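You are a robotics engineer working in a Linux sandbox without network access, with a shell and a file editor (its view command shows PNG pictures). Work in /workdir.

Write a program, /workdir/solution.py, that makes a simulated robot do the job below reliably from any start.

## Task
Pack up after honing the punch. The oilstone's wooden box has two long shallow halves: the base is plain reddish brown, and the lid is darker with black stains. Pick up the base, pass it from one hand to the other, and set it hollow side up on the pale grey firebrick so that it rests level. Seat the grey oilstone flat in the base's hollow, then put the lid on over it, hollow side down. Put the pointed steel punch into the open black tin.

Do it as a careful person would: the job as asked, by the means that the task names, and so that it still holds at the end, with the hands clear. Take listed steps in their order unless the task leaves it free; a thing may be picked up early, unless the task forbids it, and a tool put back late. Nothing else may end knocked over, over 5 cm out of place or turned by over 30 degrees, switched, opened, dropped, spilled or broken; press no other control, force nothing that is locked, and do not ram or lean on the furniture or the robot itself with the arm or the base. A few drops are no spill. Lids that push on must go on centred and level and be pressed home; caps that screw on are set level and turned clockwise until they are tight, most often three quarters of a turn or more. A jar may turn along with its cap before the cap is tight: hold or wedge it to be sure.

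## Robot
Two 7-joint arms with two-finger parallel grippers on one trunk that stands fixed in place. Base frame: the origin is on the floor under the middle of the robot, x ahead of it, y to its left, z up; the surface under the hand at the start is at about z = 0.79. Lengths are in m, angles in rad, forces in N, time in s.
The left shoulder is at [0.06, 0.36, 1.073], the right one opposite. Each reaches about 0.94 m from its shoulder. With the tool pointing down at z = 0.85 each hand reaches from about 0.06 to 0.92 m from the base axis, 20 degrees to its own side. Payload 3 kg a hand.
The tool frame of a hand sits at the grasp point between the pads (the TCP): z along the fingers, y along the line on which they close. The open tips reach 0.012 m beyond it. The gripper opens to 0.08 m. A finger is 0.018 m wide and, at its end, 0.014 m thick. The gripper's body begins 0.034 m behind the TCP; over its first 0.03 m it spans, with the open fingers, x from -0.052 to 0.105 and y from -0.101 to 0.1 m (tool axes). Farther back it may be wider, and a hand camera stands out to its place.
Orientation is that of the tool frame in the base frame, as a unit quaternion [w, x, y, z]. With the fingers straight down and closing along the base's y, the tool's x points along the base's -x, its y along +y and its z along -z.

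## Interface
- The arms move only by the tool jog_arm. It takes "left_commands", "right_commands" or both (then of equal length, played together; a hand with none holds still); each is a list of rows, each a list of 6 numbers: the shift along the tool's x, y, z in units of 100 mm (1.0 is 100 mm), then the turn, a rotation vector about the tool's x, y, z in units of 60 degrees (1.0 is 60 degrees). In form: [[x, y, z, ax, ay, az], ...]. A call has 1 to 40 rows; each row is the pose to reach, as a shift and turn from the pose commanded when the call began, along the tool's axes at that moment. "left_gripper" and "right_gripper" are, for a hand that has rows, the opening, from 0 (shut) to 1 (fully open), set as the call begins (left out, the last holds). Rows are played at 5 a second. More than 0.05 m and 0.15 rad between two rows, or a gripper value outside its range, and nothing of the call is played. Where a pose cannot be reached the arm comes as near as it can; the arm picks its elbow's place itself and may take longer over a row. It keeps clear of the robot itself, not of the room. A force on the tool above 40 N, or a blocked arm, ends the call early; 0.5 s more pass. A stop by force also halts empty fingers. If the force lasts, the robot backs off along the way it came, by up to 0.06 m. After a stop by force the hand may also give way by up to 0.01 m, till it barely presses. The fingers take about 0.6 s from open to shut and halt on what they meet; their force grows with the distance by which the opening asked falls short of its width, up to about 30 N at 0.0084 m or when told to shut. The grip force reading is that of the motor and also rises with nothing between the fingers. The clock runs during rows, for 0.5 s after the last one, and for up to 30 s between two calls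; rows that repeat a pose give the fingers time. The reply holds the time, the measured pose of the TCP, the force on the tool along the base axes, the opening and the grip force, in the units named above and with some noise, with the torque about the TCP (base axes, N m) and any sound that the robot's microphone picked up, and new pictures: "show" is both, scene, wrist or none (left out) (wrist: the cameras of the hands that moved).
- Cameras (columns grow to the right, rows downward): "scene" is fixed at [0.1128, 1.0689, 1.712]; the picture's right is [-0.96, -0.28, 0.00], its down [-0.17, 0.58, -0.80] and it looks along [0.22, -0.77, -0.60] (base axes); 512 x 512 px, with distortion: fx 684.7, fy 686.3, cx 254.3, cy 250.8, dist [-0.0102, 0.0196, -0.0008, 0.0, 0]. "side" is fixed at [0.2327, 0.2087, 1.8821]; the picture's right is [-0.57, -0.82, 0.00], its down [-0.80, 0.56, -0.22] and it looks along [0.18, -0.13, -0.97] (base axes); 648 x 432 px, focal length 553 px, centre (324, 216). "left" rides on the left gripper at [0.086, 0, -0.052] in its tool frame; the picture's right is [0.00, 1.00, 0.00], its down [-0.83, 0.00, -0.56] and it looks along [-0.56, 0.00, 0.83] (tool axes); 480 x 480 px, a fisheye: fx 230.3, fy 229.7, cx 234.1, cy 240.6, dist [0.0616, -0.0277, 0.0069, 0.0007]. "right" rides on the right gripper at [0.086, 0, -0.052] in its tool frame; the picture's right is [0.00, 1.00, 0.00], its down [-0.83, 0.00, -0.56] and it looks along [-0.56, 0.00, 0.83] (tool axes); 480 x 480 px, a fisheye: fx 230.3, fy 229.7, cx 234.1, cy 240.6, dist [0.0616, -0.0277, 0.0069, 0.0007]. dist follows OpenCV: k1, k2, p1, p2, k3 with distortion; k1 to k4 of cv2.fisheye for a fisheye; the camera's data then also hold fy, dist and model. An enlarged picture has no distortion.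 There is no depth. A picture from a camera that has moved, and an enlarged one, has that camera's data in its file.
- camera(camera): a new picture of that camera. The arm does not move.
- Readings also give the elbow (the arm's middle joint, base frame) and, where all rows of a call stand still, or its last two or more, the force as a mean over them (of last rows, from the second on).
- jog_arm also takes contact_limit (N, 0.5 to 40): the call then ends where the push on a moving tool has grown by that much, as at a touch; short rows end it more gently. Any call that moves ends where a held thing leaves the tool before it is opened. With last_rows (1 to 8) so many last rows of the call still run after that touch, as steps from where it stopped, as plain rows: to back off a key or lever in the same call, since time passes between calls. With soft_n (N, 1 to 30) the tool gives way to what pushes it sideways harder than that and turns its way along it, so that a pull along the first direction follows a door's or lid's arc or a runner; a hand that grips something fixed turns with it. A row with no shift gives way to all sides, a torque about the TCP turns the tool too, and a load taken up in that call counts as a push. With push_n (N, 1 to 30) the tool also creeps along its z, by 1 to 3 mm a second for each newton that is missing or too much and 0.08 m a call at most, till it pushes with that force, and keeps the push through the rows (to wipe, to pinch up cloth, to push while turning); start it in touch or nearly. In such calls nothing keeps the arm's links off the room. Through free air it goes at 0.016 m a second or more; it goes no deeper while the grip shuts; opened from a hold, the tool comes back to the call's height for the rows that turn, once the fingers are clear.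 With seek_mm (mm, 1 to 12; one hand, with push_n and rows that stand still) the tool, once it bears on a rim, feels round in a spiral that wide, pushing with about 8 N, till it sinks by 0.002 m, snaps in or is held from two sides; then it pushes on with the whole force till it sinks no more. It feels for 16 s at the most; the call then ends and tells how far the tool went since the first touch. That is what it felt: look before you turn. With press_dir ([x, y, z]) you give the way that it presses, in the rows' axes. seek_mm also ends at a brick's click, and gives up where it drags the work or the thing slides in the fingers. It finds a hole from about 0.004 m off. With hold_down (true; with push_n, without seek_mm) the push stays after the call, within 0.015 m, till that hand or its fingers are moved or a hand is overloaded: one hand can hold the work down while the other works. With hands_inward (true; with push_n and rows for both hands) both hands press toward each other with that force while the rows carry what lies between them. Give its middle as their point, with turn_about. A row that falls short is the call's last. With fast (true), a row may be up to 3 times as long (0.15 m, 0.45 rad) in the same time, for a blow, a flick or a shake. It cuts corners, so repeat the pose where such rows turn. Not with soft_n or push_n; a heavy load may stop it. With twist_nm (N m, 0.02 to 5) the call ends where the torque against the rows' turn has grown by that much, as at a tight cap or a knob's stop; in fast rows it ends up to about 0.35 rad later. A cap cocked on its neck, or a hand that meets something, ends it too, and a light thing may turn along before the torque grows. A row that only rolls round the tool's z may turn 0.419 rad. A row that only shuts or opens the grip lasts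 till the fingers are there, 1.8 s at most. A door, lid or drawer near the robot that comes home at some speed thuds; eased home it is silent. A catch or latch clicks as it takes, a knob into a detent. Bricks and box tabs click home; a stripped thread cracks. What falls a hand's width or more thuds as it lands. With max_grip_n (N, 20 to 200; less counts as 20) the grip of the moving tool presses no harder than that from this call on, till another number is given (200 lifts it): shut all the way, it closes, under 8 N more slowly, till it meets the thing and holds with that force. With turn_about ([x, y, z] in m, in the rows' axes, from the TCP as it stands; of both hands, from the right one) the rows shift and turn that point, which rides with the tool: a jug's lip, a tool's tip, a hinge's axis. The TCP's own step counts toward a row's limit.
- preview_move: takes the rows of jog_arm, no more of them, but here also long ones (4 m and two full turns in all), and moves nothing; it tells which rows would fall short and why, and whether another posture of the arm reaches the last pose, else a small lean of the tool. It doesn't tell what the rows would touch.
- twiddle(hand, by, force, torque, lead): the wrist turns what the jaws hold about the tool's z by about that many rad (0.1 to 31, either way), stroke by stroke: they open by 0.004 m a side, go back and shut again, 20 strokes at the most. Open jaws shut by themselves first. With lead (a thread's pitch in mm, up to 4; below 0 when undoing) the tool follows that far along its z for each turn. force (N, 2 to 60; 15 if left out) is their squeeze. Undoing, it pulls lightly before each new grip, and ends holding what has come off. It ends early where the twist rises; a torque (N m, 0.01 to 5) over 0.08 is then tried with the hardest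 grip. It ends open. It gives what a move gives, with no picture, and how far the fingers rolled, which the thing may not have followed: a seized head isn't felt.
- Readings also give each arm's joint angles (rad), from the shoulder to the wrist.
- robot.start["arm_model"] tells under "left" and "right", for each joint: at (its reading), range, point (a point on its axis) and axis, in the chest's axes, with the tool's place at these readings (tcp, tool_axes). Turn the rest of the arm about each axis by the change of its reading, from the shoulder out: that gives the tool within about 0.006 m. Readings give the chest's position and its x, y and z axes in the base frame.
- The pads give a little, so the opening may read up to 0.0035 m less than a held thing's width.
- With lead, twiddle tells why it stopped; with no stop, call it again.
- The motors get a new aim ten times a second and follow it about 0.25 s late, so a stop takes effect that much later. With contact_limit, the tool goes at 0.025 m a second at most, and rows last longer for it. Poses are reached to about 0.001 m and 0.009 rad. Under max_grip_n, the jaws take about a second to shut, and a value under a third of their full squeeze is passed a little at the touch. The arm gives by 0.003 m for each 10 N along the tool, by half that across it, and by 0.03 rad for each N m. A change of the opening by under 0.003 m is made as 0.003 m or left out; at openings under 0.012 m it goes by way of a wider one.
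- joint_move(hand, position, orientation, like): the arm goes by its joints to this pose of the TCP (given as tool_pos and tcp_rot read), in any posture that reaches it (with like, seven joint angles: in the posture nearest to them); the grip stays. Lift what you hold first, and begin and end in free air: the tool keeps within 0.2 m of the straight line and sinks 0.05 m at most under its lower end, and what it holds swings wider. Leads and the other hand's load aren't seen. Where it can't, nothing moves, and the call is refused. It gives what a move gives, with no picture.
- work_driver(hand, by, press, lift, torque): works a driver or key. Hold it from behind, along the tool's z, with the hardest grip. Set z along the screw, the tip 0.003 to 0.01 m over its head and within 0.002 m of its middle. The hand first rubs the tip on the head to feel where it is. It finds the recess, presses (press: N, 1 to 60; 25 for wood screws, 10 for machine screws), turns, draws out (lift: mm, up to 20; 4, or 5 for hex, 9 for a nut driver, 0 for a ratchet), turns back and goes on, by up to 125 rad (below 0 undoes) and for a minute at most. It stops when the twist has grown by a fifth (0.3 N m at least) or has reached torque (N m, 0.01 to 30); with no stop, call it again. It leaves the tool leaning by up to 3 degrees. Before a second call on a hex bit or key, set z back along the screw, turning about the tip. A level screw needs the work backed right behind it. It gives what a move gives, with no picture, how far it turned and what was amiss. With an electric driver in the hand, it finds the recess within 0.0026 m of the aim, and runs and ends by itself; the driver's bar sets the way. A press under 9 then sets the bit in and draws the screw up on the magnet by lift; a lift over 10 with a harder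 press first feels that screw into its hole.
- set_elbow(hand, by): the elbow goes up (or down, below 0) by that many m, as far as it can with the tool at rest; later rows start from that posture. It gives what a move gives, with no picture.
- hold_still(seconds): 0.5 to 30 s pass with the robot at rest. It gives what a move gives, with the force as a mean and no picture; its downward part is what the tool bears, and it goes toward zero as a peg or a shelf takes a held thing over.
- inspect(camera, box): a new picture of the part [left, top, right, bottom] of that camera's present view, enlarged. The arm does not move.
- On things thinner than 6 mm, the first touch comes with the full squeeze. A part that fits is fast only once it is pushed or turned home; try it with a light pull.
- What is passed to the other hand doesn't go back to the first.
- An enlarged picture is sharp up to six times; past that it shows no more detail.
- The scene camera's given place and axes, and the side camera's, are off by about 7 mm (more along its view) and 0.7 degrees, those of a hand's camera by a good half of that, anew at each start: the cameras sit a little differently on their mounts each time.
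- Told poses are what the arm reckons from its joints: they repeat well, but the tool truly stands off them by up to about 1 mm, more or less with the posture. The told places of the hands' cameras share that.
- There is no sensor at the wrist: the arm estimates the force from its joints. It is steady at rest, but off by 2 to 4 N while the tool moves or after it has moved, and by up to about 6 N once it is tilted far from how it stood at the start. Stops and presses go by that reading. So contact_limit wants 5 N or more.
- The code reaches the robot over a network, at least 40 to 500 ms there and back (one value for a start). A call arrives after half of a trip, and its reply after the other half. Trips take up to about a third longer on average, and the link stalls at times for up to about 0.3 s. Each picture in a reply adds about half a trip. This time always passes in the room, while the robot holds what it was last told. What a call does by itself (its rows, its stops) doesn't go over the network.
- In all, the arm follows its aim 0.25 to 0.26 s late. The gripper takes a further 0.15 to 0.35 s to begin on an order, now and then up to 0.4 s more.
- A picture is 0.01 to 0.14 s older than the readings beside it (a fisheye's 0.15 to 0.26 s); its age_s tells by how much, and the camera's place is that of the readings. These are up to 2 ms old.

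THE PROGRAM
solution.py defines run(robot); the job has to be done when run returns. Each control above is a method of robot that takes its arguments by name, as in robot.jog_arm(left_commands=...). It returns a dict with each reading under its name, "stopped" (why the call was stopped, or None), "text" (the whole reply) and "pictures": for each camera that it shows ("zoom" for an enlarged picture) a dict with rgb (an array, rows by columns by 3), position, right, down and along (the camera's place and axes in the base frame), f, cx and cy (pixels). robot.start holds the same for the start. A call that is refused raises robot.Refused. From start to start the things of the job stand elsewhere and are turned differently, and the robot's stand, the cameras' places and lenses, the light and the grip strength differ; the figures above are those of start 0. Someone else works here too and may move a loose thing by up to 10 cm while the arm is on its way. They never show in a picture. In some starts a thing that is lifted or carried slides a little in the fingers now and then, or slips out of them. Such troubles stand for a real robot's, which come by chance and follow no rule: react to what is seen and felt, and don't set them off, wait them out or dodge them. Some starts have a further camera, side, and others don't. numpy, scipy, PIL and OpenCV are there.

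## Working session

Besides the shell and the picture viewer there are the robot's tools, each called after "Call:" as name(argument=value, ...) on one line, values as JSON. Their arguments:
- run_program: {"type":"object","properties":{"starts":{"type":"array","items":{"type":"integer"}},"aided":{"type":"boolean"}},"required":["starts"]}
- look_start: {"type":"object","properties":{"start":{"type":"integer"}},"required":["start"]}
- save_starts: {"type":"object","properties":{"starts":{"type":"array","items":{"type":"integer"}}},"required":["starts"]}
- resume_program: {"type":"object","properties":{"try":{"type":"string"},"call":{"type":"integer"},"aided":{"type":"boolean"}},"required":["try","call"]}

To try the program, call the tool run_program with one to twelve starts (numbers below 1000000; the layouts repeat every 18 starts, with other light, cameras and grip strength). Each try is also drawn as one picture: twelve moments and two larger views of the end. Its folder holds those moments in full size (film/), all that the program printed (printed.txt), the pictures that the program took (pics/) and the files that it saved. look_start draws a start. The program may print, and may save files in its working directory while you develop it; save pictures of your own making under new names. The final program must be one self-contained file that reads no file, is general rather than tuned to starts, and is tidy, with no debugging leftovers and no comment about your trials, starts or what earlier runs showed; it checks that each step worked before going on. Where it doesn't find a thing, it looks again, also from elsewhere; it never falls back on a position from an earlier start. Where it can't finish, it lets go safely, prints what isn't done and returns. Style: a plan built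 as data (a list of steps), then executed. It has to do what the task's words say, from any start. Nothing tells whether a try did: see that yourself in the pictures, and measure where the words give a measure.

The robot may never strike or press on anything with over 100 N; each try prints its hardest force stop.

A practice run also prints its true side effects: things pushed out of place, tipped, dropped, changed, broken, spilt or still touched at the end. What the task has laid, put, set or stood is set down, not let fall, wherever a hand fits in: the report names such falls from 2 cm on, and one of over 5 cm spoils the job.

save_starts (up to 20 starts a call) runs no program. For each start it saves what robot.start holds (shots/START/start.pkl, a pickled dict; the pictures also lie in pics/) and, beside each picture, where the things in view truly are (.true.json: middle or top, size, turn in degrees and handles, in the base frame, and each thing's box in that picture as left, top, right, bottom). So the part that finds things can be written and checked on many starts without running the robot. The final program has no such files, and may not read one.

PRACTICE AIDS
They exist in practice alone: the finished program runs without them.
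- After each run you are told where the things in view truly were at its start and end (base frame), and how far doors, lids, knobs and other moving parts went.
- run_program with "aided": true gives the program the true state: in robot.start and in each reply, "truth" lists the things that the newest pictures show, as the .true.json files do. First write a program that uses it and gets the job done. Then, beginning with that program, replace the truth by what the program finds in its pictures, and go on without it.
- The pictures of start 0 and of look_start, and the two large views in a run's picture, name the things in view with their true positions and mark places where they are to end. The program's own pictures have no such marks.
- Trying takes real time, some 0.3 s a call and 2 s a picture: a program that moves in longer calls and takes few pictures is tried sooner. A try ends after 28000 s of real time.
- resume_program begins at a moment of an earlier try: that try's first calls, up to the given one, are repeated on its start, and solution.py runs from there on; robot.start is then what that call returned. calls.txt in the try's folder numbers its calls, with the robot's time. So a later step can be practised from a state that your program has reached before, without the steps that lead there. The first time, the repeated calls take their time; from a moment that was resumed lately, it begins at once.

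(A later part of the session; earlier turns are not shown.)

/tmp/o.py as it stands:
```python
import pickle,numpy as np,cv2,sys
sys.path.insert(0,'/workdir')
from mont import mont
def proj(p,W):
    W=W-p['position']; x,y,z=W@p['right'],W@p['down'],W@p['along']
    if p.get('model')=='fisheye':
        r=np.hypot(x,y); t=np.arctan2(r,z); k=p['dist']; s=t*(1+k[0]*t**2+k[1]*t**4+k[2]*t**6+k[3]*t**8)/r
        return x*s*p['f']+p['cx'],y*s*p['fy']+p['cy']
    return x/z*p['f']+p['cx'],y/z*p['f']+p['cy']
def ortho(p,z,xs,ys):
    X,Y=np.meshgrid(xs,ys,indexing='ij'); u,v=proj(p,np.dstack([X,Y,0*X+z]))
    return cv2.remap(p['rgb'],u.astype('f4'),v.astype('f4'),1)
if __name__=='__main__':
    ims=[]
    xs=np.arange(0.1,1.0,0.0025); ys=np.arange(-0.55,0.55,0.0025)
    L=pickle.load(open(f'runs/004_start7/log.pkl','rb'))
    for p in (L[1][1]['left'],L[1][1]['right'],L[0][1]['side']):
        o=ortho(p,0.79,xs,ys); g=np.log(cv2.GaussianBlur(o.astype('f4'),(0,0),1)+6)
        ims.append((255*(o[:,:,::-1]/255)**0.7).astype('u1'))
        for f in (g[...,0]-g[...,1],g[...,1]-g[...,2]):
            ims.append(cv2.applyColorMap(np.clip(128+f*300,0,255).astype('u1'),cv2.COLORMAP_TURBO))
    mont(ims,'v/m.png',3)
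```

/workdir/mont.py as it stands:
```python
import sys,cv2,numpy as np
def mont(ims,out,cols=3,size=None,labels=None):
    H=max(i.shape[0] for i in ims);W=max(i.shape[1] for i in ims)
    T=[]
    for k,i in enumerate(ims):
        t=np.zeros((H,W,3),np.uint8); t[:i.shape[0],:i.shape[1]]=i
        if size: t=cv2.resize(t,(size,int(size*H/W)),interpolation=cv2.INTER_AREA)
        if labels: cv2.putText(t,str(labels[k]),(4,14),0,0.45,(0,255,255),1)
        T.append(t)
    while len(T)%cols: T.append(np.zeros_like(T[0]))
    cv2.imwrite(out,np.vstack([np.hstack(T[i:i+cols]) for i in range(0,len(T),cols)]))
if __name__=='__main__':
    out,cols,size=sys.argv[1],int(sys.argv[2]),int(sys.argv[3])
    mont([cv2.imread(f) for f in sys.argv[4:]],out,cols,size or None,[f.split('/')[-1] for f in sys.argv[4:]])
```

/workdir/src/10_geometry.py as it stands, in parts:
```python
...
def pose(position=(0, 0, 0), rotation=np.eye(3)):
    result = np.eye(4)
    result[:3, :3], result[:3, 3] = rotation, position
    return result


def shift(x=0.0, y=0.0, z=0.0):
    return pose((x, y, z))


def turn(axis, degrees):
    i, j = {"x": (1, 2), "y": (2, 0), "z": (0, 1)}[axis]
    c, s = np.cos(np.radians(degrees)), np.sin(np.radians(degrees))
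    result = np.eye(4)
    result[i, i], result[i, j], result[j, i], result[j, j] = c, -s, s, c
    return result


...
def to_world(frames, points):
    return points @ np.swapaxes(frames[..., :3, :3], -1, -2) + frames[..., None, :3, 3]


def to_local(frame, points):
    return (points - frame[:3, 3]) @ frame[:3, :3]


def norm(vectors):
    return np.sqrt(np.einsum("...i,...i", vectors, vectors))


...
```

```bash
cd /workdir && cat > src/15_shapes.py <<'E'
# ---------------------------------------------------------------- shapes

@dataclass
class Solid:
    """A box, or a rod or thin tube along its z, given by its half sizes."""
    frame: np.ndarray
    half: np.ndarray
    kind: str = "box"

    def at(self, frame):
        return Solid(frame @ self.frame, self.half, self.kind)

    def distance(self, points):
        local = np.abs(to_local(self.frame, points))
        if self.kind == "box":
            beyond = local - self.half
        else:
            outward = norm(local[..., :2]) - self.half[0]
            if self.kind == "tube":
                outward = np.abs(outward + TIN_WALL / 2) - TIN_WALL / 2
            beyond = np.stack([outward, local[..., 2] - self.half[2]], axis=-1)
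        return norm(np.maximum(beyond, 0)) + np.minimum(beyond.max(axis=-1), 0)

    def hit(self, origin, rays, grow=0.0):
        """How far each unit ray from origin goes until it meets the solid."""
        start, half = to_local(self.frame, origin), self.half + grow
        result = np.full(len(rays), np.inf)
        ahead = np.maximum(rays @ (self.frame[:3, 3] - origin), 0)
        near = start @ start - ahead ** 2 < half @ half
        rays = rays[near] @ self.frame[:3, :3] + 1e-12
        first, second = (-half - start) / rays, (half - start) / rays
        enter, leave = np.minimum(first, second).max(axis=1), np.maximum(first, second).min(axis=1)
        if self.kind != "box":
            a, b = norm(rays[:, :2]) ** 2, rays[:, :2] @ start[:2]
            root = np.sqrt(np.maximum(b * b - a * (start[:2] @ start[:2] - half[0] ** 2), 0))
            enter, leave = np.maximum(enter, (-b - root) / a), np.minimum(leave, (-b + root) / a)
        result[near] = np.where((enter < leave) & (enter > 0), enter, np.inf)
        return result

    def skin(self, spacing):
        """Points that cover the surface, edges included."""
        ticks = [np.linspace(-1, 1, int(2 * h / spacing) + 2) for h in self.half]
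        grid = np.stack(np.meshgrid(*ticks), axis=-1).reshape(-1, 3)
        grid = grid[np.abs(grid).max(axis=1) > 0.999]
        if self.kind != "box":
            grid[:, :2] /= np.maximum(1, norm(grid[:, :2]))[:, None]
        return to_world(self.frame, grid * self.half)


def block(x, y, z):
    spans = np.array([x, y, z], float)
    return Solid(pose(spans.mean(axis=1)), np.abs(spans[:, 1] - spans[:, 0]) / 2)


def rod(radius, bottom, top, kind="rod"):
    return Solid(shift(z=(bottom + top) / 2), np.array([radius, radius, (top - bottom) / 2]), kind)


def distance(solids, points):
    result = np.full(points.shape[:-1], np.inf)
    for solid in solids:
        result = np.minimum(result, solid.distance(points))
    return result


# Each thing's frame is in its middle, x along its length (the punch's point is at +x), and z is up
# when it lies as it should in the end.
HALF = {"table": np.array([0.27, 0.37, 0.002]), "brick": np.array([0.115, 0.055, 0.032]),
        "base": np.array([0.1015, 0.033, 0.008]), "lid": np.array([0.1015, 0.033, 0.00875]),
        "stone": np.array([0.091, 0.0225, 0.009]), "tin": np.array([0.042, 0.042, 0.044]),
        "spool": np.array([0.034, 0.034, 0.069]), "punch": np.array([0.055, 0.0085, 0.0085])}
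THINGS = ("brick", "base", "lid", "stone", "tin", "spool", "punch")
HOLLOW_SIDE = {"base": 1.0, "lid": -1.0}
HOLLOW = np.array([0.0935, 0.025])
HOLLOW_DEPTH = 0.010
TABLE_TOP = 0.79
TIN_WALL = 0.003
PUNCH_PROFILE = np.array([[-0.055, -0.040, -0.020, 0.0, 0.020, 0.035, 0.047, 0.055],
                          [0.0050, 0.0068, 0.0084, 0.009, 0.0087, 0.0072, 0.0042, 0.0005]])
SOLIDS = {name: [Solid(np.eye(4), HALF[name])] for name in ("table", "brick", "base", "lid", "stone")}
SOLIDS["tin"] = [rod(0.042, -0.044, 0.044, "tube")]
SOLIDS["spool"] = [rod(0.034, -0.069, -0.063), rod(0.020, -0.063, 0.073), rod(0.034, 0.063, 0.069)]
SOLIDS["punch"] = [rod(radius, a, b).at(turn("y", 90)) for radius, a, b in
                   ((0.0065, -0.055, -0.035), (0.009, -0.035, 0.037), (0.005, 0.037, 0.055))]
# In the table's frame, whose x points away from the robot: its top, the wall behind, the wall's rail.
FURNITURE = [block((-0.9, 0.5), (-1.2, 1.2), (-0.3, 0.002)), block((0.328, 0.8), (-2, 2), (-0.3, 1.5)),
             block((0.275, 0.8), (-2, 2), (0.44, 0.57))]

# In the tool's frame: the gripper's body, the block on its back, the camera with its stalk, the wrist.
HAND_BODY = [block((-0.021, 0.021), (-0.102, 0.102), (-0.112, -0.034)),
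             block((-0.052, -0.021), (-0.016, 0.016), (-0.084, -0.046)),
             block((-0.031, 0.031), (-0.045, 0.045), (-0.112, -0.075)),
             block((0.030, 0.082), (-0.006, 0.006), (-0.100, -0.070)),
             Solid(shift(0.094, 0, -0.066) @ turn("y", -34.2), np.full(3, 0.0135))]
WRIST_BALLS = np.array([[0, 0, -0.135, 0.05], [0, 0, -0.19, 0.052], [0, 0, -0.25, 0.056],
                        [0.045, 0.045, -0.128, 0.027], [0, -0.08, -0.118, 0.02]])
CAMERA_MOUNT = shift(0.0863, 0, -0.0512) @ turn("y", -34.23) @ turn("z", 90)
FINGERTIP = 0.012
FULL_OPENING = 0.08
STRAIGHT_ELBOW = 0.62


def hand_solids(opening):
    fingers = []
    for side in (-1, 1):
        for width, inner, outer, z in ((0.009, 0.0, 0.0145, (-0.007, FINGERTIP)),
                                       (0.0100, 0.006, 0.021, (-0.018, -0.007)),
                                       (0.0105, 0.011, 0.0265, (-0.034, -0.018))):
            fingers.append(block((-width, width), side * (opening / 2 + np.array([inner, outer])), z))
    return fingers + HAND_BODY


def hand_skin(opening):
    return np.vstack([solid.skin(0.005 if k < 6 else 0.013) for k, solid in enumerate(hand_solids(opening))])


def thing_skin(name):
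    return np.vstack([solid.skin(0.009) for solid in SOLIDS[name]])


def placed(solids, frame):
    return [solid.at(frame) for solid in solids]


def lowest(name, frames):
    """Height of the thing's lowest point."""
    if name == "punch":
        slope = frames[..., 2, 0, None]
        return frames[..., 2, 3] + (slope * PUNCH_PROFILE[0]
                                    - np.sqrt(np.maximum(1 - slope ** 2, 0)) * PUNCH_PROFILE[1]).min(axis=-1)
    return frames[..., 2, 3] - np.abs(frames[..., 2, :3]) @ HALF[name]


E
cat > dev.py <<'E'
"""dev helpers: truth -> frames"""
import numpy as np
from scipy.spatial.transform import Rotation
NAMES={'oilstone box':'base','old firebrick':'brick','oilstone':'stone','oilstone box lid':'lid','slim centre punch':'punch','old tin':'tin','spool of binding wire':'spool'}
def truth_frames(truth):
    out={}
    for t in truth:
        if 'centre' in t and t['name'] in NAMES:
            T=np.eye(4); T[:3,3]=t['centre']
            T[:3,:3]=Rotation.from_euler('ZX',[t['yaw'],t['tilt']],degrees=True).as_matrix()
            if t['name']=='oilstone box':
                if t['tilt']==175: T[:3,:3]=Rotation.from_euler('ZX',[t['yaw'],185],degrees=True).as_matrix()
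                if t['tilt']==176: T[:3,:3]=Rotation.from_euler('ZYX',[t['yaw'],-4,180],degrees=True).as_matrix()
            if t['name'].startswith('spool'): T[2,3]-=0.002
            out[NAMES[t['name']]]=T
    return out
E
cat > /tmp/c.py <<'E'
import sys,glob; sys.path.insert(0,'/tmp')
from o import *
from dev import *
exec(open('src/10_geometry.py').read()+open('src/15_shapes.py').read())
np.set_printoptions(precision=2,suppress=True,linewidth=200)
D={}
for f in sorted(glob.glob('runs/00[45]*/log.pkl')):
    L=pickle.load(open(f,'rb'))
    T={}
    for r,P in L: T.update(truth_frames(r['truth']))
    c=np.mean([t[:3,3] for t in T.values()],0)
    tb=[]
    for r,P in L[1:]:
        for h,p in P.items():
            g=np.log(cv2.GaussianBlur(p['rgb'].astype('f4'),(0,0),0.8)+6); F=np.dstack([g.mean(2),g[...,0]-g[...,1],g[...,1]-g[...,2]])
            def samp(W):
                u,v=proj(p,W); ok=(np.hypot(u-234,v-240)<235)&(v<305)&(v>2)&(u>2)
                return F[v[ok].round().astype(int),u[ok].round().astype(int)]
            rng=np.random.default_rng(0)
            W=np.c_[c[0]+rng.uniform(-.18,.18,2000),c[1]+rng.uniform(-.3,.2,2000),np.full(2000,.79)]
            W=W[distance([s.at(T[n]) for n in T for s in SOLIDS[n]],W)>0.06]
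            s=samp(W)
            if len(s)<30: continue
            t=np.median(s,0); tb.append(t); D.setdefault('table',[]).append(s-t)
            for n in T:
                if n=='base' and abs(T[n][2,2])<0.5: continue
                W=to_world(T[n],rng.uniform(-1,1,(200,3))*HALF[n]*[0.65,0.65,0] if n in('tin','spool','punch') else rng.uniform(-1,1,(200,3))*HALF[n]*[0.9,0.7,0])+[0,0,HALF[n][2]]
                s=samp(W)
                if len(s)>150: D.setdefault(n,[]).append(s-t)
    print(f,np.array(tb).T.ravel())
for n,v in D.items():
    m=np.array([np.median(a,0) for a in v]); a=np.vstack(v)
    print(n,len(v),'median',np.median(m,0),'p5',np.percentile(m,5,0),'p95',np.percentile(m,95,0),'| pix p10/90',np.percentile(a,10,0),np.percentile(a,90,0))
E
python3 /tmp/c.py
```

```text
runs/004_start13/log.pkl [4.07 3.89 4.15 0.09 0.1  0.05 0.11 0.09 0.07]
runs/004_start7/log.pkl [4.03 4.2  4.04 4.14 4.07 4.2  0.04 0.06 0.04 0.07 0.03 0.07 0.06 0.07 0.06 0.07 0.04 0.08]
runs/005_start18/log.pkl [4.29 4.23 4.26 4.22 4.29 4.3  0.07 0.07 0.07 0.08 0.06 0.08 0.09 0.08 0.09 0.09 0.08 0.09]
runs/005_start19/log.pkl [3.94 3.85 4.24 4.01 4.21 3.86 0.09 0.09 0.08 0.09 0.08 0.09 0.11 0.1  0.1  0.09 0.1  0.1 ]
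runs/005_start20/log.pkl [4.05 3.99 4.01 4.1  3.93 4.03 0.1  0.09 0.1  0.08 0.11 0.09 0.12 0.11 0.12 0.11 0.12 0.11]
runs/005_start21/log.pkl [4.07 4.01 4.03 4.02 4.01 4.04 0.04 0.05 0.04 0.04 0.03 0.05 0.07 0.06 0.07 0.05 0.06 0.06]
runs/005_start22/log.pkl [4.11 4.19 4.18 4.25 4.2  4.16 0.11 0.08 0.1  0.08 0.11 0.08 0.11 0.1  0.1  0.1  0.11 0.1 ]
runs/005_start23/log.pkl [4.13 4.08 4.11 4.09 4.1  4.22 0.04 0.05 0.04 0.05 0.04 0.05 0.07 0.08 0.07 0.08 0.06 0.08]
runs/005_start24/log.pkl [4.04 4.55 4.11 4.56 4.04 0.07 0.01 0.07 0.01 0.07 0.08 0.01 0.08 0.01 0.08]
runs/005_start25/log.pkl [4.23 4.21 4.17 4.21 4.28 4.2  0.07 0.06 0.06 0.06 0.05 0.06 0.09 0.08 0.08 0.08 0.07 0.09]
runs/005_start26/log.pkl [4.1  4.22 4.28 4.16 4.23 4.27 0.03 0.06 0.02 0.06 0.01 0.06 0.06 0.08 0.05 0.07 0.05 0.07]
table 62 median [0. 0. 0.] p5 [-0.  0.  0.] p95 [0. 0. 0.] | pix p10/90 [-0.12 -0.02 -0.02] [0.11 0.02 0.02]
brick 53 median [ 0.69 -0.1  -0.03] p5 [ 0.62 -0.11 -0.05] p95 [ 0.84 -0.08 -0.02] | pix p10/90 [ 0.6  -0.11 -0.05] [ 0.8  -0.08 -0.02]
stone 24 median [ 0.37 -0.09 -0.08] p5 [ 0.32 -0.11 -0.1 ] p95 [ 0.43 -0.08 -0.07] | pix p10/90 [ 0.29 -0.11 -0.1 ] [ 0.46 -0.08 -0.07]
punch 36 median [-0.12 -0.13 -0.12] p5 [-0.35 -0.16 -0.15] p95 [0.41 0.19 0.16] | pix p10/90 [-0.45 -0.17 -0.16] [0.44 0.03 0.01]
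tin 32 median [-1.41 -0.09 -0.03] p5 [-2.07 -0.13 -0.07] p95 [-0.86 -0.05  0.02] | pix p10/90 [-2.11 -0.16 -0.1 ] [-0.61 -0.02  0.05]
spool 34 median [ 0.19 -0.11 -0.07] p5 [ 0.09 -0.13 -0.1 ] p95 [ 0.34 -0.09 -0.05] | pix p10/90 [ 0.04 -0.13 -0.09] [ 0.38 -0.09 -0.05]
lid 39 median [0.09 0.12 0.21] p5 [0.02 0.09 0.15] p95 [0.22 0.13 0.23] | pix p10/90 [-0.11  0.09  0.14] [0.2  0.14 0.24]
base 36 median [0.21 0.2  0.16] p5 [0.11 0.18 0.14] p95 [0.37 0.22 0.17] | pix p10/90 [0.03 0.16 0.13] [0.47 0.23 0.19]
```

```bash
cd /workdir/runs/005_start24/pics; python3 /workdir/mont.py /workdir/v/m.png 4 330 000_left.png 000_right.png $(ls 0*[1-9]_left.png 0*[1-9]_right.png 010*.png 2>/dev/null)
```

```text
(no output)
```

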